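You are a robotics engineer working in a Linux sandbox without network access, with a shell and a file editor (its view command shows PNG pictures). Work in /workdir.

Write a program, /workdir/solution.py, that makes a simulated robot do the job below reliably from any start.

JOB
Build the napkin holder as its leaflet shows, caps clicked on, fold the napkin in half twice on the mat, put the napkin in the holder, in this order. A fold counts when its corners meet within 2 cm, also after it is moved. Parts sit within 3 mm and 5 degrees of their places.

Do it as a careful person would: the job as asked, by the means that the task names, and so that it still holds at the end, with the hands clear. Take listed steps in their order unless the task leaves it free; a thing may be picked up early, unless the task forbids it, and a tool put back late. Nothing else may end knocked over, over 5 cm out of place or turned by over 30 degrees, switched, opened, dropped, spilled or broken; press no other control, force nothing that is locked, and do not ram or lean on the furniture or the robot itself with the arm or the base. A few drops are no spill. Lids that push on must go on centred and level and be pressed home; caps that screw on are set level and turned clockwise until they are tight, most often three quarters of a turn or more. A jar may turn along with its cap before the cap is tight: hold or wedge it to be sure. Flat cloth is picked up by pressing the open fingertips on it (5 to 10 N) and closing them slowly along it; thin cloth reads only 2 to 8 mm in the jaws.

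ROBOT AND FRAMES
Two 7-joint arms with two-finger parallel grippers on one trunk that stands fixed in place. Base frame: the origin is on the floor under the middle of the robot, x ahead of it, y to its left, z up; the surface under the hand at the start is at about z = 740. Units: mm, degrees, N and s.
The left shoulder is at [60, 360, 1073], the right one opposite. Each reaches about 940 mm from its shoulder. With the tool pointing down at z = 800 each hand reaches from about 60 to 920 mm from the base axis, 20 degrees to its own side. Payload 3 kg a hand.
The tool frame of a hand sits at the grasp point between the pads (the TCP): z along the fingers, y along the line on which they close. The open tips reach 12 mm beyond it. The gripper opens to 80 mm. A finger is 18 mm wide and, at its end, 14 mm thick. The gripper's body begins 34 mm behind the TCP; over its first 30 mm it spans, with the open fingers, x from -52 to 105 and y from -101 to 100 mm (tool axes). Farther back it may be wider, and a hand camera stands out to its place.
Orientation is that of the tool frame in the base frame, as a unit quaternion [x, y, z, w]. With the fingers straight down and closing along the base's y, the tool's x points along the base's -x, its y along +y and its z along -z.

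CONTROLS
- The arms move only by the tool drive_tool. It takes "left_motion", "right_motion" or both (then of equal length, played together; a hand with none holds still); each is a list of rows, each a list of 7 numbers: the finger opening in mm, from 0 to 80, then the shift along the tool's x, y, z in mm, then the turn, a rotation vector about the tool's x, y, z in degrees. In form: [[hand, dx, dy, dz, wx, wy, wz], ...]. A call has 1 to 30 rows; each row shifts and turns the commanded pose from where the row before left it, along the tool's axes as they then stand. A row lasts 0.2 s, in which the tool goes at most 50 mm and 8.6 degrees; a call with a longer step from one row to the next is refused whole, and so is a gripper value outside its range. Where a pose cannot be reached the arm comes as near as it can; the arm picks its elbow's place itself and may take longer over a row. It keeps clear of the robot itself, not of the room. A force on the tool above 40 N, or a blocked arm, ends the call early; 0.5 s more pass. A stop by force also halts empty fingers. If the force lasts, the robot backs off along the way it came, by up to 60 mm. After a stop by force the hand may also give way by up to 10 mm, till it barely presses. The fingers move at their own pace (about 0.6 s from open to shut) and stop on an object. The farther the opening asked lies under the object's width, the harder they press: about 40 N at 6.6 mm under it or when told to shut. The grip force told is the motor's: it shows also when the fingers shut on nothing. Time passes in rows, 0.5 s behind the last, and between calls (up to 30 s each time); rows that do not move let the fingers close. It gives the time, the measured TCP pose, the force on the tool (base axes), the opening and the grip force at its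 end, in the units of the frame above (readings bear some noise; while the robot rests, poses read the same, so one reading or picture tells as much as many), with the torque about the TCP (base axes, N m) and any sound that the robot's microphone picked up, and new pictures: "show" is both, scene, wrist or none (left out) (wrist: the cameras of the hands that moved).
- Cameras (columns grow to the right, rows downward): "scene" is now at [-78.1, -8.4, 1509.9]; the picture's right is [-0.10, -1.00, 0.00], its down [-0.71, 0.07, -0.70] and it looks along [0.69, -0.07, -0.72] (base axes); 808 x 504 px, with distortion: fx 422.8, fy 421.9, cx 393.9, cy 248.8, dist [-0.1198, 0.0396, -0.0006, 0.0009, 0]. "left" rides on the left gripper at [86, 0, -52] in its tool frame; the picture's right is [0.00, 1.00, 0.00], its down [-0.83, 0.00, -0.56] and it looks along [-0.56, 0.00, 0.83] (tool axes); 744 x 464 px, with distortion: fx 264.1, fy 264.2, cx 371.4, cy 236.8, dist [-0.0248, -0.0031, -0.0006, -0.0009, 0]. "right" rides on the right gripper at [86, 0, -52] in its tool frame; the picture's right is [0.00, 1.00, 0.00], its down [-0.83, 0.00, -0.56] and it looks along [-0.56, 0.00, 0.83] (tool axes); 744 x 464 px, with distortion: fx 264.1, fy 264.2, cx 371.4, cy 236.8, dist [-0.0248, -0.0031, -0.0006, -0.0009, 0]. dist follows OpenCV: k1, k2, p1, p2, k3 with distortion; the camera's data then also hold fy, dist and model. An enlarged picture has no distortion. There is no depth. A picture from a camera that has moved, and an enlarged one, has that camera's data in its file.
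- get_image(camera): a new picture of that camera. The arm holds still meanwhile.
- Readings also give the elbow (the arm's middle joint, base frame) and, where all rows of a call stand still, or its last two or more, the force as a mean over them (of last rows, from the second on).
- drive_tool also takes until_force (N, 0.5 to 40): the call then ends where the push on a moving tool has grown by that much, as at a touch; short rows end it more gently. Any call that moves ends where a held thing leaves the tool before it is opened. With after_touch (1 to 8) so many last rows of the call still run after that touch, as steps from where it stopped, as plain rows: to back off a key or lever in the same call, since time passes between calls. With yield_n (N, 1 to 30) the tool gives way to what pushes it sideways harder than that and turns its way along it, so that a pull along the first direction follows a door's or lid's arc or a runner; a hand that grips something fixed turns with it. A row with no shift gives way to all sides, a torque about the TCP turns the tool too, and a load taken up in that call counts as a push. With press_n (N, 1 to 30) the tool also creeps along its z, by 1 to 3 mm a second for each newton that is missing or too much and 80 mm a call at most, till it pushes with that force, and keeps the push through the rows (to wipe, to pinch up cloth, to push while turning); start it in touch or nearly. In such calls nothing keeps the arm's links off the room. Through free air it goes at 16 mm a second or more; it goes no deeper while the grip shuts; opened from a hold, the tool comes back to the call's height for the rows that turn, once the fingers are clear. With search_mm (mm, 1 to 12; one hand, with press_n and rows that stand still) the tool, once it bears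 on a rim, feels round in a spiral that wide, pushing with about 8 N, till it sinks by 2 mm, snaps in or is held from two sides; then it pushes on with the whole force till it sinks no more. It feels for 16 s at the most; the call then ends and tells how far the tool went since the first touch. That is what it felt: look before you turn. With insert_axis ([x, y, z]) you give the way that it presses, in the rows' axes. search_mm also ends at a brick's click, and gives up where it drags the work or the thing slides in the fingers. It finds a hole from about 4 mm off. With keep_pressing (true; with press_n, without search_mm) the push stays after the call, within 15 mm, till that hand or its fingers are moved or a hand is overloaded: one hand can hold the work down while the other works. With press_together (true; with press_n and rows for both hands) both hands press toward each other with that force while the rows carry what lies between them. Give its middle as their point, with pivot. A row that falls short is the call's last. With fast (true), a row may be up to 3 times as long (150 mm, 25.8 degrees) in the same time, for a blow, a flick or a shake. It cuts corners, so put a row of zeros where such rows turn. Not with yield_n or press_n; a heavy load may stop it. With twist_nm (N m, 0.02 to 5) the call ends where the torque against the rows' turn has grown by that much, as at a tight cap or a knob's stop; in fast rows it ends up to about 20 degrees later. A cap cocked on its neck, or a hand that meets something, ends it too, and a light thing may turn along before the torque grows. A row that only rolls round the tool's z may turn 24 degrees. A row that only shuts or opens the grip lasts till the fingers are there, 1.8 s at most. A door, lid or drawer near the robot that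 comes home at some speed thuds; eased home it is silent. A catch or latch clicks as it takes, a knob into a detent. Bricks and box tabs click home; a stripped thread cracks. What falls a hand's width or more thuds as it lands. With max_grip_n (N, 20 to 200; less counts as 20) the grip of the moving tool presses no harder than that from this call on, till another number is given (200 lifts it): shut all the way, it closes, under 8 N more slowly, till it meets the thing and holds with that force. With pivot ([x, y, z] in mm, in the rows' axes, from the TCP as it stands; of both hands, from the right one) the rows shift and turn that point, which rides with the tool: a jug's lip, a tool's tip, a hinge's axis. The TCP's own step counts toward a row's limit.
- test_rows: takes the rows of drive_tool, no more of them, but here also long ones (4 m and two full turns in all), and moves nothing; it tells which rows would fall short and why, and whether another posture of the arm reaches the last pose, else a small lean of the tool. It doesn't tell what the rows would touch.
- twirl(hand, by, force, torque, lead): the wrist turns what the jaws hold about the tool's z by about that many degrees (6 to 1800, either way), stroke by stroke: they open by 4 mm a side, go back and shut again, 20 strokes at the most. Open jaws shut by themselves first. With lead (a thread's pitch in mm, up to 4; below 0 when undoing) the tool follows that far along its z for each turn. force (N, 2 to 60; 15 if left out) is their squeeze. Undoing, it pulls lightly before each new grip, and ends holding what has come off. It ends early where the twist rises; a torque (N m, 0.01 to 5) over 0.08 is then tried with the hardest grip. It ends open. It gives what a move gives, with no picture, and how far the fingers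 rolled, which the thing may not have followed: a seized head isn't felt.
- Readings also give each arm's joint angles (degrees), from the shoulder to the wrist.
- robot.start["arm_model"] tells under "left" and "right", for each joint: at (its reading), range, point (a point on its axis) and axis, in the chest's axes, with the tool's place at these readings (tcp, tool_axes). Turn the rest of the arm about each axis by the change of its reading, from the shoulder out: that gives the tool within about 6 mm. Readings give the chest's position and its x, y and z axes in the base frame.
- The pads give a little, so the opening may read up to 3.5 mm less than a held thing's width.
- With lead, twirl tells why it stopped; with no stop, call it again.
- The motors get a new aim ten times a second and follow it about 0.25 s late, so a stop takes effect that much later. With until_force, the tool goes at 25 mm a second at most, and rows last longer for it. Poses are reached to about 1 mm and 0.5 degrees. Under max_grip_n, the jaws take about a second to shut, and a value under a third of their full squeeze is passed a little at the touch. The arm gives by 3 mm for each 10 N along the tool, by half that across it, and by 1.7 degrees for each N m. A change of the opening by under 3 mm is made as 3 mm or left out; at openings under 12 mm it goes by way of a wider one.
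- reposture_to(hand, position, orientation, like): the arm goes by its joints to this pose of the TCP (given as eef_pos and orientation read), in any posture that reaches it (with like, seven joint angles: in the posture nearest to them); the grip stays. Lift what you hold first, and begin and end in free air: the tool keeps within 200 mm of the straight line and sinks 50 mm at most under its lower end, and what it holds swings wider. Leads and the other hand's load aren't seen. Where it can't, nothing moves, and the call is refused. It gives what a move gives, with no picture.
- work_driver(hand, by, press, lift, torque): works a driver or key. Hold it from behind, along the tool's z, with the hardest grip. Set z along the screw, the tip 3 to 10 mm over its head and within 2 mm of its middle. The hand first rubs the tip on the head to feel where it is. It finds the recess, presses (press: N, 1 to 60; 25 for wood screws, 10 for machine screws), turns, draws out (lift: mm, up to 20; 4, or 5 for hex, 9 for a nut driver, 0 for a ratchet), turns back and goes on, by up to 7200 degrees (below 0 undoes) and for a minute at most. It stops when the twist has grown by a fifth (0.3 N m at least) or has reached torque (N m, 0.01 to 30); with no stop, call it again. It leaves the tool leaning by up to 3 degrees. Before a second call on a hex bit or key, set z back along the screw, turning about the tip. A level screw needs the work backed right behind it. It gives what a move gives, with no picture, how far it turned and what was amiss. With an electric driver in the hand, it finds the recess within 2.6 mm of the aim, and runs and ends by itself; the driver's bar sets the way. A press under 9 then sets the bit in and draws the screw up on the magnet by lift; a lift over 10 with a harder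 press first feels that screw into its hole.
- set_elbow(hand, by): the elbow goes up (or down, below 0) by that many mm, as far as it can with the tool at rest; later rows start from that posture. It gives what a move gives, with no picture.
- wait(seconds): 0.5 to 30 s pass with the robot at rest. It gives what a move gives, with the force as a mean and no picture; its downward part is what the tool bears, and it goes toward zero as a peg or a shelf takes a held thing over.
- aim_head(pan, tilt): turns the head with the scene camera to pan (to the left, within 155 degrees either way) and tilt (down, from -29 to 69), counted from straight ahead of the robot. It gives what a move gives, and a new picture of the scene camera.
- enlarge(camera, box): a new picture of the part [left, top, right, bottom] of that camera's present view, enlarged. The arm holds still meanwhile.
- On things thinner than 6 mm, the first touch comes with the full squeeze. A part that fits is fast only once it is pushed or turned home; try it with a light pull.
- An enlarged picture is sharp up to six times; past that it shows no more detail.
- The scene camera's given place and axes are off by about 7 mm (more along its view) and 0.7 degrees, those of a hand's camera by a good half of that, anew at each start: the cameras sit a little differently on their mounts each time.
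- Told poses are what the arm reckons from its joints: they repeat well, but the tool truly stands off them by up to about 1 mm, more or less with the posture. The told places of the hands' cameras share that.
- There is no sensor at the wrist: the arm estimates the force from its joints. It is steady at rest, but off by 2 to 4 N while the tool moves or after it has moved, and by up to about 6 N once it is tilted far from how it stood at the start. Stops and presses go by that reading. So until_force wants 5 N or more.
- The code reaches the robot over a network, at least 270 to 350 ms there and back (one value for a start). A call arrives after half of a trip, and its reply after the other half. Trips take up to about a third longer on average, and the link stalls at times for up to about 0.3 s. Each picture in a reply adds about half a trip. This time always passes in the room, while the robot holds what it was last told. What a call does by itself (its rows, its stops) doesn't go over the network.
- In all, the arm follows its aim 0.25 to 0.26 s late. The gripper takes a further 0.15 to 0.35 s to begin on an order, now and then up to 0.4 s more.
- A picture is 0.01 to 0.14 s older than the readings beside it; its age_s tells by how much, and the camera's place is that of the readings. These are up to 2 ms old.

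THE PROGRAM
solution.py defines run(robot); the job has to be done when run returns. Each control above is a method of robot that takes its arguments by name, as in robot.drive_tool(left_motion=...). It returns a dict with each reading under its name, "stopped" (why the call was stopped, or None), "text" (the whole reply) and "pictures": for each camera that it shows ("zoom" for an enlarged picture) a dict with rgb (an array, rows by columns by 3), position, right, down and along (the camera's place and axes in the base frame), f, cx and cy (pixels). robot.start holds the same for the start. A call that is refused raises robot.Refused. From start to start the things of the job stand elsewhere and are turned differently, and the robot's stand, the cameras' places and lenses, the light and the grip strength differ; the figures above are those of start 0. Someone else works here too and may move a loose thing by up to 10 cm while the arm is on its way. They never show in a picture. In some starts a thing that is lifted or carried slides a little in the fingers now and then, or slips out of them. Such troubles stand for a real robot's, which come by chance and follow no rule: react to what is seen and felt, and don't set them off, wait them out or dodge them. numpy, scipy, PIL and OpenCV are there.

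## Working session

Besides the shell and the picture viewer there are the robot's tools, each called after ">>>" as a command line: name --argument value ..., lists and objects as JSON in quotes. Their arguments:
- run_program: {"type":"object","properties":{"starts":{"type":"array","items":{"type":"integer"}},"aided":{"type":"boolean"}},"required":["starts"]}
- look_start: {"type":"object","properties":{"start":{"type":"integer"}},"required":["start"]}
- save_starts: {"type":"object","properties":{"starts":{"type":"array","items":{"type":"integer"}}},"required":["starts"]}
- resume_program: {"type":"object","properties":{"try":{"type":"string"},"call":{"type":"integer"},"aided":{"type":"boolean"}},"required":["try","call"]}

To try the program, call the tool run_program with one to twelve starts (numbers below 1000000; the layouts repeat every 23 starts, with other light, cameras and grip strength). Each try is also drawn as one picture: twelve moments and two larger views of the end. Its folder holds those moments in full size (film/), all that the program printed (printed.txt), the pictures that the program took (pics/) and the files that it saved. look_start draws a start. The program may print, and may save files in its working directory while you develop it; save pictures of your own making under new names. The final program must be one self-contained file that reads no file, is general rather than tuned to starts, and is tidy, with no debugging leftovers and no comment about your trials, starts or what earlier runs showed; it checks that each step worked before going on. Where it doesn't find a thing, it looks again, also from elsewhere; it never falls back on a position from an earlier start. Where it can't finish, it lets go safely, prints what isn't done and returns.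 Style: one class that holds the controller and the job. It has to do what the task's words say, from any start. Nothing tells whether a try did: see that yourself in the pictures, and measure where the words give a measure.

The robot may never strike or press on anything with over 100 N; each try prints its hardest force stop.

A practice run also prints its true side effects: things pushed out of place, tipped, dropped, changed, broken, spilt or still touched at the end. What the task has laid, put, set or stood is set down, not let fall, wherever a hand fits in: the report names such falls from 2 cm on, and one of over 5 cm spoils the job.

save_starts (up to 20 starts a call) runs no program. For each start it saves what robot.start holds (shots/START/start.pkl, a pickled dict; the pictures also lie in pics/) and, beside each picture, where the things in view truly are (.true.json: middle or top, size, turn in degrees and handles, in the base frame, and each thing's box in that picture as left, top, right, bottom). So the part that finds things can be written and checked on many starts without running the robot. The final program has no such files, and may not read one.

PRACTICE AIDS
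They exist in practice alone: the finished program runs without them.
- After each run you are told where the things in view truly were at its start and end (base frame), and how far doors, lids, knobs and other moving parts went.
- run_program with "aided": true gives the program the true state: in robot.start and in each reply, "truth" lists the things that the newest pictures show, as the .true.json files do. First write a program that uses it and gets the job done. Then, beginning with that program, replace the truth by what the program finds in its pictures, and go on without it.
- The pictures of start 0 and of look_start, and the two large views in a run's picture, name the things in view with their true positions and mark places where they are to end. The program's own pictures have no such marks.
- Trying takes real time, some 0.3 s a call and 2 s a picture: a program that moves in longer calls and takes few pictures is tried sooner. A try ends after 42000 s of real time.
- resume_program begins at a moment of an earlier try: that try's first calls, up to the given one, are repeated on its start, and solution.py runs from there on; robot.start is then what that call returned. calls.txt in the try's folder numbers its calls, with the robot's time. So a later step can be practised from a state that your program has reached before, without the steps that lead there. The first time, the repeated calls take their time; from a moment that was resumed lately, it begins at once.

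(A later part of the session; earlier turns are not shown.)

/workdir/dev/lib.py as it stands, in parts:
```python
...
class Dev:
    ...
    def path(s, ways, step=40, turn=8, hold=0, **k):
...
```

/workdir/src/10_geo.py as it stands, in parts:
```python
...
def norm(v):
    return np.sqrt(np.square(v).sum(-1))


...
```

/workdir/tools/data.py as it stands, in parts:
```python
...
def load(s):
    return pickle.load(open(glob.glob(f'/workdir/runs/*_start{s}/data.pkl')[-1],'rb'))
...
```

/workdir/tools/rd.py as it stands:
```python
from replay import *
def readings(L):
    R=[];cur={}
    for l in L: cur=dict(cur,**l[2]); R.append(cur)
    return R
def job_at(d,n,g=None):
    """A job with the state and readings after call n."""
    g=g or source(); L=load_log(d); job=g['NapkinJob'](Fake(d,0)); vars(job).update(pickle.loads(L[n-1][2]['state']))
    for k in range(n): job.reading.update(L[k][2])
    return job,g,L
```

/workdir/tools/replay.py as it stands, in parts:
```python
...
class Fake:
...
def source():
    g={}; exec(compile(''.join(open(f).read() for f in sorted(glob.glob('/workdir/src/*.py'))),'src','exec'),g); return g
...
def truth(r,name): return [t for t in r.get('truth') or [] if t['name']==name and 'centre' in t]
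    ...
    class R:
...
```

>>> run_program --starts '[121,122,123,124,125,126,127,128,129,130,131,132]' --aided true

```text
start 121: the program ran to its end; ended at 414 s after 174 calls; force stops 0; side effects: none; picture: runs/191_start121/film.png
truly, at the start (base frame, mm): holder middle [620.0, -95.0, 768.0], turned -79.0 degrees; snowflake panel middle [640.0, -294.0, 764.0], turned 8.0 degrees; lettered panel middle [645.0, -330.0, 764.0], turned 8.0 degrees; snowflake panel middle [650.0, -365.0, 764.0], turned 8.0 degrees; lettered panel middle [655.0, -401.0, 764.0], turned 8.0 degrees; snow cap middle [802.0, 19.0, 750.0], turned 141.0 degrees; snow cap middle [805.0, -55.0, 750.0], turned -75.0 degrees; snow cap middle [803.0, -266.0, 750.0], turned 5.0 degrees; snow cap middle [802.0, -130.0, 750.0], turned -2.0 degrees; napkin middle [712.0, 324.0, 741.0], its own corners [[501.0, 430.0, 741.0], [603.0, 114.0, 741.0], [921.0, 223.0, 741.0], [823.0, 526.0, 741.0]], 98% lying open; mat top [710.0, 260.0, 740.0], turned 90.0 degrees; holder top [620.0, -95.0, 748.0], turned 101.0 degrees; panel rest middle [647.0, -347.0, 748.0], turned -82.0 degrees; long snowflake arm middle [585.0, -472.0, 746.0], turned -3.0 degrees; long snowflake arm middle [585.0, -538.0, 746.0], turned 1.0 degrees; long snowflake arm middle [735.0, -472.0, 746.0], turned 3.0 degrees
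truly, at the end (base frame, mm): holder middle [620.0, -95.0, 768.0], turned -79.0 degrees; snowflake panel middle [640.0, -294.0, 764.0], turned 8.0 degrees; lettered panel middle [645.0, -330.0, 764.0], turned 8.0 degrees; snowflake panel middle [650.0, -365.0, 764.0], turned 8.0 degrees; lettered panel middle [655.0, -401.0, 764.0], turned 8.0 degrees; snow cap middle [802.0, 19.0, 750.0], turned 141.0 degrees; snow cap middle [805.0, -55.0, 750.0], turned -75.0 degrees; snow cap middle [803.0, -266.0, 750.0], turned 5.0 degrees; snow cap middle [802.0, -130.0, 750.0], turned -2.0 degrees; napkin middle [585.0, 155.0, 742.0], its own corners [[509.0, 234.0, 741.0], [502.0, 234.0, 744.0], [503.0, 234.0, 743.0], [509.0, 233.0, 741.0]], 26% lying open; mat top [710.0, 260.0, 740.0], turned 90.0 degrees; holder top [620.0, -95.0, 748.0], turned 101.0 degrees; napkin holder leaflet middle [944.0, -134.0, 873.0], turned -89.0 degrees
calls 174 time 413

start 122: the program ran to its end; ended at 411 s after 176 calls; force stops 0; side effects: none; picture: runs/191_start122/film.png
truly, at the start (base frame, mm): holder middle [559.0, -68.0, 768.0], turned -177.0 degrees; snowflake panel middle [578.0, -290.0, 764.0], turned -8.0 degrees; lettered panel middle [573.0, -326.0, 764.0], turned -8.0 degrees; snowflake panel middle [568.0, -362.0, 764.0], turned -8.0 degrees; lettered panel middle [563.0, -397.0, 764.0], turned -8.0 degrees; snow cap middle [795.0, -30.0, 750.0], turned -82.0 degrees; snow cap middle [732.0, -6.0, 750.0], turned 103.0 degrees; snow cap middle [762.0, 37.0, 750.0], turned -117.0 degrees; snow cap middle [811.0, 38.0, 750.0], turned -51.0 degrees; napkin middle [687.0, 306.0, 741.0], its own corners [[485.0, 430.0, 741.0], [561.0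, 105.0, 741.0], [887.0, 188.0, 741.0], [814.0, 498.0, 741.0]], 98% lying open; mat top [710.0, 260.0, 740.0], turned 90.0 degrees; holder top [559.0, -68.0, 748.0], turned 3.0 degrees; panel rest middle [571.0, -344.0, 748.0], turned -98.0 degrees; long snowflake arm middle [585.0, -472.0, 746.0], turned -3.0 degrees; long snowflake arm middle [735.0, -472.0, 746.0], turned 3.0 degrees; long snowflake arm middle [585.0, -538.0, 746.0], turned 1.0 degrees
truly, at the end (base frame, mm): holder middle [559.0, -68.0, 768.0], turned -177.0 degrees; snowflake panel middle [578.0, -290.0, 764.0], turned -8.0 degrees; lettered panel middle [573.0, -326.0, 764.0], turned -8.0 degrees; snowflake panel middle [568.0, -362.0, 764.0], turned -8.0 degrees; lettered panel middle [563.0, -397.0, 764.0], turned -8.0 degrees; snow cap middle [795.0, -30.0, 750.0], turned -82.0 degrees; snow cap middle [732.0, -6.0, 750.0], turned 103.0 degrees; snow cap middle [762.0, 37.0, 750.0], turned -117.0 degrees; snow cap middle [811.0, 38.0, 750.0], turned -51.0 degrees; napkin middle [601.0, 198.0, 742.0], its own corners [[541.0, 291.0, 741.0], [536.0, 293.0, 743.0], [535.0, 291.0, 742.0], [540.0, 291.0, 741.0]], 26% lying open; mat top [710.0, 260.0, 740.0], turned 90.0 degrees; holder top [559.0, -68.0, 748.0], turned 3.0 degrees; napkin holder leaflet middle [944.0, -165.0, 873.0], turned -90.0 degrees
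calls 176 time 410

start 123: the program ran to its end; ended at 407 s after 171 calls; force stops 0; side effects: none; picture: runs/191_start123/film.png
truly, at the start (base frame, mm): holder middle [596.0, -196.0, 768.0], turned -90.0 degrees; snowflake panel middle [599.0, -393.0, 764.0], turned -19.0 degrees; lettered panel middle [588.0, -427.0, 764.0], turned -19.0 degrees; snowflake panel middle [576.0, -461.0, 764.0], turned -19.0 degrees; lettered panel middle [564.0, -495.0, 764.0], turned -19.0 degrees; snow cap middle [749.0, -299.0, 750.0], turned 10.0 degrees; snow cap middle [773.0, -105.0, 750.0], turned -121.0 degrees; snow cap middle [774.0, -236.0, 750.0], turned 73.0 degrees; snow cap middle [799.0, -289.0, 750.0], turned -128.0 degrees; napkin middle [737.0, 171.0, 741.0], its own corners [[557.0, 326.0, 741.0], [581.0, -7.0, 741.0], [916.0, 24.0, 741.0], [893.0, 342.0, 741.0]], 98% lying open; mat top [710.0, 160.0, 740.0], turned 90.0 degrees; holder top [596.0, -196.0, 748.0], turned 90.0 degrees; panel rest middle [582.0, -444.0, 748.0], turned -109.0 degrees; long snowflake arm middle [585.0, -572.0, 746.0], turned -3.0 degrees; long snowflake arm middle [585.0, -638.0, 746.0], turned 1.0 degrees; long snowflake arm middle [735.0, -572.0, 746.0], turned 3.0 degrees
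truly, at the end (base frame, mm): holder middle [596.0, -196.0, 768.0], turned -90.0 degrees; snowflake panel middle [599.0, -393.0, 764.0], turned -19.0 degrees; lettered panel middle [588.0, -427.0, 764.0], turned -19.0 degrees; snowflake panel middle [576.0, -461.0, 764.0], turned -19.0 degrees; lettered panel middle [564.0, -495.0, 764.0], turned -19.0 degrees; snow cap middle [749.0, -299.0, 750.0], turned 10.0 degrees; snow cap middle [773.0, -105.0, 750.0], turned -121.0 degrees; snow cap middle [774.0, -236.0, 750.0], turned 73.0 degrees; snow cap middle [799.0, -289.0, 750.0], turned -128.0 degrees; napkin middle [599.0, 53.0, 742.0], its own corners [[523.0, 134.0, 741.0], [517.0, 133.0, 744.0], [518.0, 133.0, 743.0], [523.0, 132.0, 742.0]], 26% lying open; mat top [710.0, 160.0, 740.0], turned 90.0 degrees; holder top [596.0, -196.0, 748.0], turned 90.0 degrees; napkin holder leaflet middle [944.0, -265.0, 873.0], turned -90.0 degrees
calls 171 time 406

start 124: the program ran to its end; ended at 424 s after 176 calls; force stops 0; side effects: none; picture: runs/191_start124/film.png
truly, at the start (base frame, mm): holder middle [611.0, -67.0, 768.0], turned -87.0 degrees; snowflake panel middle [548.0, -256.0, 764.0], turned -15.0 degrees; lettered panel middle [539.0, -291.0, 764.0], turned -15.0 degrees; snowflake panel middle [529.0, -326.0, 764.0], turned -15.0 degrees; lettered panel middle [520.0, -361.0, 764.0], turned -15.0 degrees; snow cap middle [804.0, -18.0, 750.0], turned -10.0 degrees; snow cap middle [751.0, -238.0, 750.0], turned -178.0 degrees; snow cap middle [758.0, -348.0, 750.0], turned -11.0 degrees; snow cap middle [810.0, -212.0, 750.0], turned -101.0 degrees; napkin middle [733.0, 291.0, 741.0], its own corners [[572.0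, 464.0, 741.0], [558.0, 131.0, 741.0], [894.0, 123.0, 741.0], [907.0, 442.0, 741.0]], 97% lying open; mat top [710.0, 260.0, 740.0], turned 90.0 degrees; holder top [611.0, -67.0, 748.0], turned 93.0 degrees; panel rest middle [534.0, -309.0, 748.0], turned -105.0 degrees; long snowflake arm middle [585.0, -472.0, 746.0], turned -3.0 degrees; long snowflake arm middle [585.0, -538.0, 746.0], turned 1.0 degrees; long snowflake arm middle [735.0, -472.0, 746.0], turned 3.0 degrees
truly, at the end (base frame, mm): holder middle [611.0, -67.0, 768.0], turned -87.0 degrees; snowflake panel middle [548.0, -256.0, 764.0], turned -15.0 degrees; lettered panel middle [539.0, -291.0, 764.0], turned -15.0 degrees; snowflake panel middle [529.0, -326.0, 764.0], turned -15.0 degrees; lettered panel middle [520.0, -361.0, 764.0], turned -15.0 degrees; snow cap middle [804.0, -18.0, 750.0], turned -10.0 degrees; snow cap middle [751.0, -238.0, 750.0], turned -178.0 degrees; snow cap middle [758.0, -348.0, 750.0], turned -11.0 degrees; snow cap middle [810.0, -212.0, 750.0], turned -101.0 degrees; napkin middle [589.0, 174.0, 742.0], its own corners [[513.0, 255.0, 741.0], [507.0, 254.0, 743.0], [508.0, 253.0, 742.0], [514.0, 253.0, 742.0]], 24% lying open; mat top [710.0, 260.0, 740.0], turned 90.0 degrees; holder top [611.0, -67.0, 748.0], turned 93.0 degrees; napkin holder leaflet middle [943.0, -159.0, 873.0], turned -91.0 degrees; panel rest middle [534.0, -309.0, 748.0], turned -105.0 degrees
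calls 176 time 423

start 125: the program ran to its end; ended at 406 s after 174 calls; force stops 0; side effects: none; picture: runs/191_start125/film.png
truly, at the start (base frame, mm): holder middle [558.0, -75.0, 768.0], turned -87.0 degrees; snowflake panel middle [550.0, -252.0, 764.0], turned 3.0 degrees; lettered panel middle [552.0, -288.0, 764.0], turned 3.0 degrees; snowflake panel middle [554.0, -324.0, 764.0], turned 3.0 degrees; lettered panel middle [556.0, -360.0, 764.0], turned 3.0 degrees; snow cap middle [742.0, 34.0, 750.0], turned -73.0 degrees; snow cap middle [716.0, -8.0, 750.0], turned 178.0 degrees; snow cap middle [741.0, -177.0, 750.0], turned -119.0 degrees; snow cap middle [799.0, -137.0, 750.0], turned -112.0 degrees; napkin middle [735.0, 313.0, 741.0], its own corners [[553.0, 465.0, 741.0], [582.0, 132.0, 741.0], [917.0, 169.0, 741.0], [888.0, 486.0, 741.0]], 98% lying open; mat top [710.0, 260.0, 740.0], turned 90.0 degrees; holder top [558.0, -75.0, 748.0], turned 93.0 degrees; panel rest middle [553.0, -306.0, 748.0], turned -87.0 degrees; long snowflake arm middle [585.0, -472.0, 746.0], turned -3.0 degrees; long snowflake arm middle [585.0, -538.0, 746.0], turned 1.0 degrees; long snowflake arm middle [735.0, -472.0, 746.0], turned 3.0 degrees
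truly, at the end (base frame, mm): holder middle [558.0, -75.0, 768.0], turned -87.0 degrees; snowflake panel middle [550.0, -252.0, 764.0], turned 3.0 degrees; lettered panel middle [552.0, -288.0, 764.0], turned 3.0 degrees; snowflake panel middle [554.0, -324.0, 764.0], turned 3.0 degrees; lettered panel middle [556.0, -360.0, 764.0], turned 3.0 degrees; snow cap middle [742.0, 34.0, 750.0], turned -73.0 degrees; snow cap middle [716.0, -8.0, 750.0], turned 178.0 degrees; snow cap middle [741.0, -177.0, 750.0], turned -119.0 degrees; snow cap middle [799.0, -137.0, 750.0], turned -112.0 degrees; napkin middle [607.0, 182.0, 742.0], its own corners [[547.0, 274.0, 741.0], [541.0, 275.0, 743.0], [540.0, 274.0, 742.0], [545.0, 273.0, 741.0]], 26% lying open; mat top [710.0, 260.0, 740.0], turned 90.0 degrees; holder top [558.0, -75.0, 748.0], turned 93.0 degrees; napkin holder leaflet middle [944.0, -165.0, 873.0], turned -90.0 degrees; panel rest middle [553.0, -306.0, 748.0], turned -87.0 degrees
calls 174 time 405

start 126: the program ran to its end; ended at 410 s after 167 calls; force stops 0; side effects: none; picture: runs/191_start126/film.png
truly, at the start (base frame, mm): holder middle [589.0, -79.0, 768.0], turned -74.0 degrees; snowflake panel middle [560.0, -292.0, 764.0], turned 9.0 degrees; lettered panel middle [565.0, -327.0, 764.0], turned 9.0 degrees; snowflake panel middle [571.0, -363.0, 764.0], turned 9.0 degrees; lettered panel middle [576.0, -398.0, 764.0], turned 9.0 degrees; snow cap middle [816.0, -70.0, 750.0], turned -71.0 degrees; snow cap middle [781.0, -256.0, 750.0], turned 163.0 degrees; snow cap middle [786.0, -186.0, 750.0], turned 69.0 degrees; snow cap middle [726.0, -364.0, 750.0], turned 39.0 degrees; napkin middle [720.0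, 312.0, 741.0], its own corners [[541.0, 467.0, 741.0], [563.0, 135.0, 741.0], [898.0, 163.0, 741.0], [877.0, 481.0, 741.0]], 98% lying open; mat top [710.0, 260.0, 740.0], turned 90.0 degrees; holder top [589.0, -79.0, 748.0], turned 106.0 degrees; panel rest middle [568.0, -345.0, 748.0], turned -81.0 degrees; long snowflake arm middle [585.0, -472.0, 746.0], turned -3.0 degrees; long snowflake arm middle [585.0, -538.0, 746.0], turned 1.0 degrees
truly, at the end (base frame, mm): holder middle [589.0, -79.0, 768.0], turned -74.0 degrees; snowflake panel middle [560.0, -292.0, 764.0], turned 9.0 degrees; lettered panel middle [565.0, -327.0, 764.0], turned 9.0 degrees; snowflake panel middle [571.0, -363.0, 764.0], turned 9.0 degrees; lettered panel middle [576.0, -398.0, 764.0], turned 9.0 degrees; snow cap middle [816.0, -70.0, 750.0], turned -71.0 degrees; snow cap middle [781.0, -256.0, 750.0], turned 163.0 degrees; snow cap middle [786.0, -186.0, 750.0], turned 69.0 degrees; napkin middle [608.0, 224.0, 742.0], its own corners [[692.0, 306.0, 741.0], [705.0, 274.0, 741.0], [711.0, 271.0, 741.0], [709.0, 269.0, 742.0]], 28% lying open; mat top [710.0, 260.0, 740.0], turned 90.0 degrees; holder top [589.0, -79.0, 748.0], turned 106.0 degrees
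the napkin's lower layer doesn't rise
calls 167 time 410

start 127: the program ran to its end; ended at 399 s after 173 calls; force stops 0; side effects: none; picture: runs/191_start127/film.png
truly, at the start (base frame, mm): holder middle [615.0, -285.0, 768.0], turned 86.0 degrees; snowflake panel middle [530.0, -481.0, 764.0], turned -18.0 degrees; lettered panel middle [519.0, -516.0, 764.0], turned -18.0 degrees; snowflake panel middle [509.0, -550.0, 764.0], turned -18.0 degrees; lettered panel middle [498.0, -584.0, 764.0], turned -18.0 degrees; snow cap middle [782.0, -181.0, 750.0], turned -86.0 degrees; snow cap middle [780.0, -228.0, 750.0], turned -61.0 degrees; snow cap middle [799.0, -310.0, 750.0], turned -96.0 degrees; snow cap middle [798.0, -431.0, 750.0], turned 54.0 degrees; napkin middle [750.0, 99.0, 741.0], its own corners [[564.0, 245.0, 741.0], [601.0, -86.0, 741.0], [935.0, -42.0, 741.0], [899.0, 275.0, 741.0]], 98% lying open; mat top [710.0, 60.0, 740.0], turned 90.0 degrees; holder top [615.0, -285.0, 748.0], turned -94.0 degrees; panel rest middle [514.0, -533.0, 748.0], turned -108.0 degrees; long snowflake arm middle [585.0, -672.0, 746.0], turned -3.0 degrees
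truly, at the end (base frame, mm): holder middle [615.0, -285.0, 768.0], turned 86.0 degrees; snowflake panel middle [530.0, -481.0, 764.0], turned -18.0 degrees; lettered panel middle [519.0, -516.0, 764.0], turned -18.0 degrees; snowflake panel middle [509.0, -550.0, 764.0], turned -18.0 degrees; lettered panel middle [498.0, -584.0, 764.0], turned -18.0 degrees; snow cap middle [782.0, -181.0, 750.0], turned -86.0 degrees; snow cap middle [780.0, -228.0, 750.0], turned -61.0 degrees; snow cap middle [799.0, -310.0, 750.0], turned -96.0 degrees; snow cap middle [798.0, -431.0, 750.0], turned 54.0 degrees; napkin middle [603.0, -2.0, 742.0], its own corners [[528.0, 81.0, 741.0], [522.0, 80.0, 743.0], [521.0, 76.0, 742.0], [527.0, 75.0, 741.0]], 27% lying open; mat top [710.0, 60.0, 740.0], turned 90.0 degrees; holder top [615.0, -285.0, 748.0], turned -94.0 degrees; napkin holder leaflet middle [944.0, -365.0, 873.0], turned -90.0 degrees
calls 173 time 399

start 128: the program ran to its end; ended at 403 s after 172 calls; force stops 0; side effects: none; picture: runs/191_start128/film.png
truly, at the start (base frame, mm): holder middle [584.0, -102.0, 768.0], turned 94.0 degrees; snowflake panel middle [618.0, -285.0, 764.0], turned -1.0 degrees; lettered panel middle [617.0, -321.0, 764.0], turned -1.0 degrees; snowflake panel middle [617.0, -357.0, 764.0], turned -1.0 degrees; lettered panel middle [616.0, -393.0, 764.0], turned -1.0 degrees; snow cap middle [786.0, -245.0, 750.0], turned 57.0 degrees; snow cap middle [756.0, -46.0, 750.0], turned -103.0 degrees; snow cap middle [773.0, -317.0, 750.0], turned -164.0 degrees; snow cap middle [794.0, -91.0, 750.0], turned -114.0 degrees; napkin middle [742.0, 318.0, 741.0], its own corners [[548.0, 453.0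, 741.0], [605.0, 124.0, 741.0], [935.0, 189.0, 741.0], [879.0, 503.0, 741.0]], 98% lying open; mat top [710.0, 260.0, 740.0], turned 90.0 degrees; holder top [584.0, -102.0, 748.0], turned -86.0 degrees; panel rest middle [617.0, -339.0, 748.0], turned -91.0 degrees; long snowflake arm middle [585.0, -472.0, 746.0], turned -3.0 degrees; long snowflake arm middle [735.0, -472.0, 746.0], turned 3.0 degrees; long snowflake arm middle [585.0, -538.0, 746.0], turned 1.0 degrees
truly, at the end (base frame, mm): holder middle [584.0, -102.0, 768.0], turned 94.0 degrees; snowflake panel middle [618.0, -285.0, 764.0], turned -1.0 degrees; lettered panel middle [617.0, -321.0, 764.0], turned -1.0 degrees; snowflake panel middle [617.0, -357.0, 764.0], turned -1.0 degrees; lettered panel middle [616.0, -393.0, 764.0], turned -1.0 degrees; snow cap middle [786.0, -245.0, 750.0], turned 57.0 degrees; snow cap middle [756.0, -46.0, 750.0], turned -103.0 degrees; snow cap middle [773.0, -317.0, 750.0], turned -164.0 degrees; snow cap middle [794.0, -91.0, 750.0], turned -114.0 degrees; napkin middle [594.0, 148.0, 742.0], its own corners [[519.0, 231.0, 741.0], [513.0, 229.0, 743.0], [512.0, 226.0, 741.0], [519.0, 227.0, 741.0]], 27% lying open; mat top [710.0, 260.0, 740.0], turned 90.0 degrees; holder top [584.0, -102.0, 748.0], turned -86.0 degrees; napkin holder leaflet middle [944.0, -165.0, 873.0], turned -90.0 degrees; panel rest middle [617.0, -339.0, 748.0], turned -91.0 degrees
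calls 172 time 403

start 129: the program ran to its end; ended at 430 s after 175 calls; force stops 0; side effects: none; picture: runs/191_start129/film.png
truly, at the start (base frame, mm): holder middle [559.0, -82.0, 768.0], turned -89.0 degrees; snowflake panel middle [642.0, -272.0, 764.0], turned -12.0 degrees; lettered panel middle [635.0, -307.0, 764.0], turned -12.0 degrees; snowflake panel middle [627.0, -343.0, 764.0], turned -12.0 degrees; lettered panel middle [620.0, -378.0, 764.0], turned -12.0 degrees; snow cap middle [728.0, -23.0, 750.0], turned -96.0 degrees; snow cap middle [792.0, -44.0, 750.0], turned 73.0 degrees; snow cap middle [817.0, -157.0, 750.0], turned -86.0 degrees; snow cap middle [785.0, -285.0, 750.0], turned -114.0 degrees; napkin middle [763.0, 321.0, 741.0], its own corners [[564.0, 449.0, 741.0], [633.0, 123.0, 741.0], [961.0, 199.0, 741.0], [894.0, 511.0, 741.0]], 98% lying open; mat top [710.0, 260.0, 740.0], turned 90.0 degrees; holder top [559.0, -82.0, 748.0], turned 91.0 degrees; panel rest middle [631.0, -325.0, 748.0], turned -102.0 degrees; long snowflake arm middle [585.0, -472.0, 746.0], turned -3.0 degrees; long snowflake arm middle [585.0, -538.0, 746.0], turned 1.0 degrees; long snowflake arm middle [735.0, -472.0, 746.0], turned 3.0 degrees
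truly, at the end (base frame, mm): holder middle [559.0, -82.0, 768.0], turned -89.0 degrees; snowflake panel middle [642.0, -272.0, 764.0], turned -12.0 degrees; lettered panel middle [635.0, -307.0, 764.0], turned -12.0 degrees; snowflake panel middle [627.0, -343.0, 764.0], turned -12.0 degrees; lettered panel middle [620.0, -378.0, 764.0], turned -12.0 degrees; snow cap middle [728.0, -23.0, 750.0], turned -96.0 degrees; snow cap middle [792.0, -44.0, 750.0], turned 73.0 degrees; snow cap middle [817.0, -157.0, 750.0], turned -86.0 degrees; snow cap middle [785.0, -285.0, 750.0], turned -114.0 degrees; napkin middle [620.0, 181.0, 742.0], its own corners [[577.0, 284.0, 741.0], [571.0, 285.0, 744.0], [572.0, 284.0, 743.0], [577.0, 282.0, 742.0]], 27% lying open; mat top [710.0, 260.0, 740.0], turned 90.0 degrees; holder top [559.0, -82.0, 748.0], turned 91.0 degrees; napkin holder leaflet middle [949.0, -133.0, 873.0], turned -90.0 degrees; panel rest middle [631.0, -325.0, 748.0], turned -102.0 degrees
calls 175 time 430

start 130: the program ran to its end; ended at 434 s after 179 calls; force stops 0; side effects: none; picture: runs/191_start130/film.png
truly, at the start (base frame, mm): holder middle [563.0, 23.0, 768.0], turned -88.0 degrees; snowflake panel middle [621.0, -145.0, 764.0], turned 1.0 degrees; lettered panel middle [622.0, -181.0, 764.0], turned 1.0 degrees; snowflake panel middle [622.0, -217.0, 764.0], turned 1.0 degrees; lettered panel middle [623.0, -253.0, 764.0], turned 1.0 degrees; snow cap middle [749.0, 15.0, 750.0], turned -96.0 degrees; snow cap middle [811.0, 28.0, 750.0], turned -123.0 degrees; snow cap middle [764.0, -142.0, 750.0], turned -39.0 degrees; snow cap middle [761.0, -87.0, 750.0], turned -137.0 degrees; napkin middle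 [671.0, 390.0, 741.0], its own corners [[451.0, 476.0, 741.0], [582.0, 170.0, 741.0], [889.0, 309.0, 741.0], [762.0, 601.0, 741.0]], 98% lying open; mat top [710.0, 360.0, 740.0], turned 90.0 degrees; holder top [563.0, 23.0, 748.0], turned 92.0 degrees; panel rest middle [622.0, -199.0, 748.0], turned -89.0 degrees; long snowflake arm middle [585.0, -372.0, 746.0], turned -3.0 degrees; long snowflake arm middle [585.0, -438.0, 746.0], turned 1.0 degrees; long snowflake arm middle [735.0, -372.0, 746.0], turned 3.0 degrees
truly, at the end (base frame, mm): holder middle [563.0, 23.0, 768.0], turned -88.0 degrees; snowflake panel middle [621.0, -145.0, 764.0], turned 1.0 degrees; lettered panel middle [622.0, -181.0, 764.0], turned 1.0 degrees; snowflake panel middle [622.0, -217.0, 764.0], turned 1.0 degrees; lettered panel middle [623.0, -253.0, 764.0], turned 1.0 degrees; snow cap middle [749.0, 15.0, 750.0], turned -96.0 degrees; snow cap middle [811.0, 28.0, 750.0], turned -123.0 degrees; snow cap middle [764.0, -142.0, 750.0], turned -39.0 degrees; snow cap middle [761.0, -87.0, 750.0], turned -137.0 degrees; napkin middle [616.0, 280.0, 742.0], its own corners [[667.0, 177.0, 743.0], [665.0, 176.0, 741.0], [654.0, 178.0, 741.0], [661.0, 181.0, 744.0]], 27% lying open; mat top [710.0, 360.0, 740.0], turned 90.0 degrees; holder top [563.0, 23.0, 748.0], turned 92.0 degrees
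calls 179 time 434

start 131: the program ran to its end; ended at 406 s after 177 calls; force stops 0; side effects: none; picture: runs/191_start131/film.png
truly, at the start (base frame, mm): holder middle [540.0, -81.0, 768.0], turned 171.0 degrees; snowflake panel middle [627.0, -296.0, 764.0], turned 10.0 degrees; lettered panel middle [633.0, -331.0, 764.0], turned 10.0 degrees; snowflake panel middle [640.0, -367.0, 764.0], turned 10.0 degrees; lettered panel middle [646.0, -402.0, 764.0], turned 10.0 degrees; snow cap middle [715.0, -80.0, 750.0], turned -77.0 degrees; snow cap middle [758.0, -163.0, 750.0], turned 77.0 degrees; snow cap middle [793.0, -223.0, 750.0], turned 113.0 degrees; snow cap middle [794.0, -319.0, 750.0], turned -55.0 degrees; napkin middle [746.0, 309.0, 741.0], its own corners [[571.0, 468.0, 741.0], [585.0, 135.0, 741.0], [920.0, 155.0, 741.0], [907.0, 474.0, 741.0]], 97% lying open; mat top [710.0, 260.0, 740.0], turned 90.0 degrees; holder top [540.0, -81.0, 748.0], turned -9.0 degrees; panel rest middle [637.0, -349.0, 748.0], turned -80.0 degrees; long snowflake arm middle [585.0, -472.0, 746.0], turned -3.0 degrees; long snowflake arm middle [585.0, -538.0, 746.0], turned 1.0 degrees; long snowflake arm middle [735.0, -472.0, 746.0], turned 3.0 degrees
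truly, at the end (base frame, mm): holder middle [540.0, -81.0, 768.0], turned 171.0 degrees; snowflake panel middle [627.0, -296.0, 764.0], turned 10.0 degrees; lettered panel middle [633.0, -331.0, 764.0], turned 10.0 degrees; snowflake panel middle [640.0, -367.0, 764.0], turned 10.0 degrees; lettered panel middle [646.0, -402.0, 764.0], turned 10.0 degrees; snow cap middle [715.0, -80.0, 750.0], turned -77.0 degrees; snow cap middle [758.0, -163.0, 750.0], turned 77.0 degrees; snow cap middle [793.0, -223.0, 750.0], turned 113.0 degrees; snow cap middle [794.0, -319.0, 750.0], turned -55.0 degrees; napkin middle [616.0, 168.0, 742.0], its own corners [[572.0, 269.0, 741.0], [568.0, 273.0, 743.0], [566.0, 271.0, 742.0], [571.0, 267.0, 741.0]], 27% lying open; mat top [710.0, 260.0, 740.0], turned 90.0 degrees; holder top [540.0, -81.0, 748.0], turned -9.0 degrees; napkin holder leaflet middle [943.0, -137.0, 873.0], turned -90.0 degrees; panel rest middle [637.0, -349.0, 748.0], turned -80.0 degrees
calls 177 time 406

start 132: the program ran to its end; ended at 423 s after 177 calls; force stops 0; side effects: none; picture: runs/191_start132/film.png
truly, at the start (base frame, mm): holder middle [563.0, -137.0, 768.0], turned -103.0 degrees; snowflake panel middle [566.0, -339.0, 764.0], turned 1.0 degrees; lettered panel middle [566.0, -375.0, 764.0], turned 1.0 degrees; snowflake panel middle [567.0, -411.0, 764.0], turned 1.0 degrees; lettered panel middle [568.0, -447.0, 764.0], turned 1.0 degrees; snow cap middle [796.0, -26.0, 750.0], turned -103.0 degrees; snow cap middle [748.0, -106.0, 750.0], turned 128.0 degrees; snow cap middle [752.0, -238.0, 750.0], turned -106.0 degrees; snow cap middle [717.0, -315.0, 750.0], turned -76.0 degrees; napkin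 middle [715.0, 263.0, 741.0], its own corners [[525.0, 403.0, 741.0], [572.0, 73.0, 741.0], [905.0, 128.0, 741.0], [858.0, 444.0, 741.0]], 98% lying open; mat top [710.0, 210.0, 740.0], turned 90.0 degrees; holder top [563.0, -137.0, 748.0], turned 77.0 degrees; panel rest middle [567.0, -393.0, 748.0], turned -89.0 degrees; long snowflake arm middle [585.0, -522.0, 746.0], turned -3.0 degrees; long snowflake arm middle [585.0, -588.0, 746.0], turned 1.0 degrees
truly, at the end (base frame, mm): holder middle [563.0, -137.0, 768.0], turned -103.0 degrees; snowflake panel middle [566.0, -339.0, 764.0], turned 1.0 degrees; lettered panel middle [566.0, -375.0, 764.0], turned 1.0 degrees; snowflake panel middle [567.0, -411.0, 764.0], turned 1.0 degrees; lettered panel middle [568.0, -447.0, 764.0], turned 1.0 degrees; snow cap middle [796.0, -26.0, 750.0], turned -103.0 degrees; snow cap middle [748.0, -106.0, 750.0], turned 128.0 degrees; snow cap middle [752.0, -238.0, 750.0], turned -106.0 degrees; snow cap middle [717.0, -315.0, 750.0], turned -76.0 degrees; napkin middle [627.0, 100.0, 742.0], its own corners [[558.0, 187.0, 741.0], [551.0, 185.0, 743.0], [552.0, 184.0, 742.0], [558.0, 185.0, 742.0]], 26% lying open; mat top [710.0, 210.0, 740.0], turned 90.0 degrees; holder top [563.0, -137.0, 748.0], turned 77.0 degrees; napkin holder leaflet middle [939.0, -229.0, 873.0], turned -89.0 degrees
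calls 177 time 422
```

```bash
cd /workdir; cat dev/results.txt
```

```text
131 sw=22.5 
   4.9,8/3.8,8 H166~5 y9 e11 t14 x[145,151,150,147] 
   4.5,8/4.5,7 H169~7 y6 e7 t13 x[147,153,154,148] 
   4.5,10/3.8,6 H168~8 y7 e7 t13 x[147,151,153,147] 
   4.5,10/3.8,8 H169~6 y5 e6 t13 x[147,152,153,147]
126 sw=22.5 !napkin's lower layer d#81 
   5.0,8/4.2,7 H167~3 y7 e10 t14 x[152,143,149,149] 
   4.5,9/4.2,5 H170~5 y3 e7 t13 x[153,147,152,151] 
   5.6,10/3.6,6 H168~34 y31 e40 t18 x[107,130,137,136]
127 low=1,sw=26 
   5.0,8/5.0,8 H166~4 y8 e9 t16 x[146,154,152,148] 
   5.0,9/4.8,7 H169~6 y6 e7 t15 x[146,154,152,148] 
   5.0,10/4.8,6 H168~6 y7 e7 t14 x[146,152,152,148] 
   5.0,10/4.8,6 H168~6 y6 e8 t14 x[146,152,154,148]
128 low=1 
   4.8,8/4.6,7 H166~4 y6 e9 t16 x[144,153,152,146] 
   5.1,9/4.6,8 H169~6 y7 e8 t15 x[146,154,154,148] 
   4.8,10/4.5,7 H168~6 y5 e8 t14 x[146,152,154,148] 
   5.1,8/4.3,7 H168~6 y7 e8 t14 x[148,154,154,148]
130 sw=0 
   4.5,7/3.8,5 H153~21 y4 e20 t17 x[154,149,135,144] 
   4.5,9/4.2,5 H160~20 y10 e14 t14 x[154,153,141,145] 
   4.5,8/3.8,6 H164~19 y11 e15 t14 x[155,154,141,146] 
   4.5,8/3.8,10 H160~15 y10 e13 t14 x[155,154,143,148]
121 low=1,sw=26 
   4.9,10/4.1,11 H165~5 y9 e10 t15 x[144,154,152,146] 
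   4.6,10/4.3,11 H167~5 y4 e7 t14 x[148,154,152,148] 
   4.6,10/4.3,11 H166~4 y3 e7 t13 x[148,154,154,148] 
   4.6,10/4.1,11 H167~4 y2 e7 t14 x[148,154,154,148]
122 low=1 
   4.3,8/3.6,6 H165~3 y6 e9 t15 x[145,154,152,147] 
   4.8,11/4.1,7 H166~5 y3 e6 t14 x[148,154,153,148] 
   4.8,10/4.1,7 H167~4 y2 e6 t14 x[148,154,153,148] 
   4.8,9/3.8,8 H167~5 y5 e6 t14 x[147,152,153,148]
132 sw=22.5 
   4.0,15/2.5,42 H165~5 y7 e8 t13 x[142,148,149,144] 
   4.0,15/2.5,41 H168~4 y3 e6 t12 x[146,151,152,146] 
   4.0,9/3.0,8 H171~8 y6 e8 t13 x[146,151,152,147] 
   4.0,15/2.2,35 H168~5 y3 e7 t14 x[127,134,133,127]
125 sw=0 
   4.4,11/2.4,37 H166~4 y9 e13 t19 x[141,153,151,147] 
   4.8,12/2.4,36 H167~5 y4 e8 t17 x[146,154,153,147] 
   4.6,14/3.9,11 H167~5 y2 e7 t15 x[145,152,152,147] 
   4.6,13/2.4,37 H168~5 y3 e7 t15 x[146,152,153,148]
129 low=1,sw=26 
   4.6,10/4.1,6 H165~3 y8 e10 t15 x[144,154,152,147] 
   4.6,9/4.6,7 H169~6 y5 e7 t14 x[147,153,153,148] 
   4.6,9/4.4,8 H166~4 y1 e8 t14 x[148,154,153,146] 
   4.8,10/4.1,8 H165~3 y2 e7 t14 x[147,153,152,147]
123 low=1 
   4.6,11/4.1,9 H165~5 y7 e10 t16 x[144,154,152,146] 
   4.4,11/4.2,12 H166~5 y2 e8 t14 x[148,154,152,146] 
   4.4,14/4.2,11 H166~4 y1 e7 t15 x[146,154,152,146] 
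   4.4,13/4.0,13 H167~4 y1 e6 t14 x[148,154,152,148]
124 sw=0 
   4.3,20/2.4,43 H166~4 y8 e12 t17 x[146,154,152,146] 
   4.2,17/2.2,43 H166~6 y3 e8 t16 x[144,152,152,146] 
   4.3,16/2.2,43 H167~5 y4 e7 t14 x[148,154,152,146] 
   4.3,14/2.4,42 H167~5 y4 e7 t14 x[148,154,152,146]
```

```bash
cd /workdir/tools && grep HOLDER_PATH ../src_old2/00_head.py; cat > touch.py <<'EOF'
"""Calls in which the arms fell short or pushed on each other."""
from rd import *
import re
for d in sorted(sum((glob.glob('/workdir/runs/%s_*'%a) for a in sys.argv[1:]),[])):
    if not os.path.exists(d+'/log.pkl'): continue
    L=pickle.load(open(d+'/log.pkl','rb')); R=readings(L)
    for n,(name,k,r,st) in enumerate(L,1):
        if name!='drive_tool': continue
        m=re.search(r'as far as the arm can: (.{0,110})',r['text']); a,b=(np.array(R[n-1][h+'_contact_force'][:2]) for h in ('left','right'))
        if m or (min(np.linalg.norm(a),np.linalg.norm(b))>5.5 and a@b<0 and R[n-1]['left_eef_pos'][2]>790): print(d[14:],n,st[-4:-2],np.round(R[n-1]['left_eef_pos']),np.round(R[n-1]['right_eef_pos']),a,b,m and m.group(1).split('(')[-1][:70].split('\n')[0])
EOF
python touch.py 171 185 190 191 | cut -c1-220
python - <<'EOF'
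from rd import *
g=source()
# take position against the release before it
for s in (127,128,121,122,129,123):
    L=pickle.load(open(glob.glob('/workdir/runs/191_start%d/log.pkl'%s)[0],'rb')); R=readings(L); out=[]; rel=None
    for n,(name,k,r,st) in enumerate(L):
        l,rr=(np.array(R[n][h+'_eef_pos']) for h in ('left','right')) if n>3 else (None,None)
        if name=='drive_tool' and 'set_grip' in st and 'lay_cloth' in st: rel=g['frame'](g['at']((l+rr)/2,740),g['spin'](g['bearing'](l-rr)-90)); h0=np.linalg.norm(l-rr)/2; way=np.sign(g['apply'](g['inverse'](rel),truth(R[n],'napkin')[0]['centre'])[0]) if truth(R[n],'napkin') else 0
        if name=='drive_tool' and st[-2:]==['take_crease','clamp']: a,b=g['apply'](g['inverse'](rel),[l,rr]); out.append('%d,%d/%d,%d'%(round(a[0]*way),round(a[1]-h0),round(b[0]*way),round(-b[1]-h0)))
    print(s,out)
EOF
```

```text
HOLDER_PATH = ((215, 190), (165, 166), (122, 128), (88, 84), (56, 40), (34, 16), (3, 16), (0, 19))
190_start1008 203 ['set_down', 'travel'] [606. -72. 905.] [ 480. -700. 1021.] [-2.   0.1] [0.5 1.5] 1 is at the shoulder); short by 16.0 mm and 4.0 degrees)
190_start1008 204 ['set_down', 'travel'] [605. -73. 904.] [ 480. -700. 1021.] [-1.2  0.4] [0.5 1.5] 1 is at the shoulder); short by 27.0 mm and 4.0 degrees)
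190_start1008 205 ['set_down', 'travel'] [605. -73. 904.] [ 480. -700. 1021.] [-1.9  0.6] [0.6 1.4] 1 is at the shoulder); short by 27.0 mm and 4.0 degrees)
190_start1008 206 ['set_down', 'travel'] [605. -73. 903.] [ 480. -700. 1021.] [-1.8  0.6] [0.5 1.4] 1 is at the shoulder); short by 27.0 mm and 4.0 degrees)
190_start1008 207 ['set_down', 'travel'] [605. -73. 904.] [ 480. -700. 1021.] [-2.   0.6] [0.6 1.4] 1 is at the shoulder); short by 26.0 mm and 4.0 degrees)
190_start1008 208 ['set_down', 'travel'] [605. -73. 904.] [ 480. -700. 1021.] [-1.8  0.6] [0.6 1.4] 1 is at the shoulder); short by 27.0 mm and 4.0 degrees)
190_start1008 209 ['main', 'drop_test'] [606. -70. 788.] [ 480. -700. 1021.] [-0.6  0.6] [0.3 1.3] 1 is at the shoulder); short by 13.0 mm and 0.0 degrees)
190_start104 295 ['g', 'move_pair'] [ 485. -173.  995.] [ 473. -316.  993.] [-2.7 -7.1] [-0.9 10.5] row 22: the arm would meet the other arm; short by 10.0 mm and 0.0 deg
190_start104 296 ['g', 'move_pair'] [ 471. -191.  963.] [ 457. -336.  952.] [ -4.5 -12.2] [ 0.1 12.9] row 3: the arm would meet the other arm; short by 12.0 mm and 0.0 degr
190_start104 297 ['g', 'move_pair'] [ 469. -193.  957.] [ 454. -339.  945.] [ -5.7 -13.8] [ 0.4 13. ] row 1: the arm would meet the other arm; short by 8.0 mm and 0.0 degre
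127 ['-3,-2/-2,0', '-2,1/-2,-1', '-2,0/-1,0']
128 ['-3,0/-3,-1', '-4,1/-2,0', '-5,0/-2,1']
121 ['-4,2/-2,-2', '-4,0/-3,2', '-4,0/-4,0']
122 ['-2,0/-2,0', '-2,-1/-2,0', '-3,-2/-3,1']
129 ['-5,2/-3,-1', '-4,0/-4,0', '-4,-1/-11,0']
123 ['0,1/-2,0', '-1,-2/-4,0', '-1,0/-3,-1']
```

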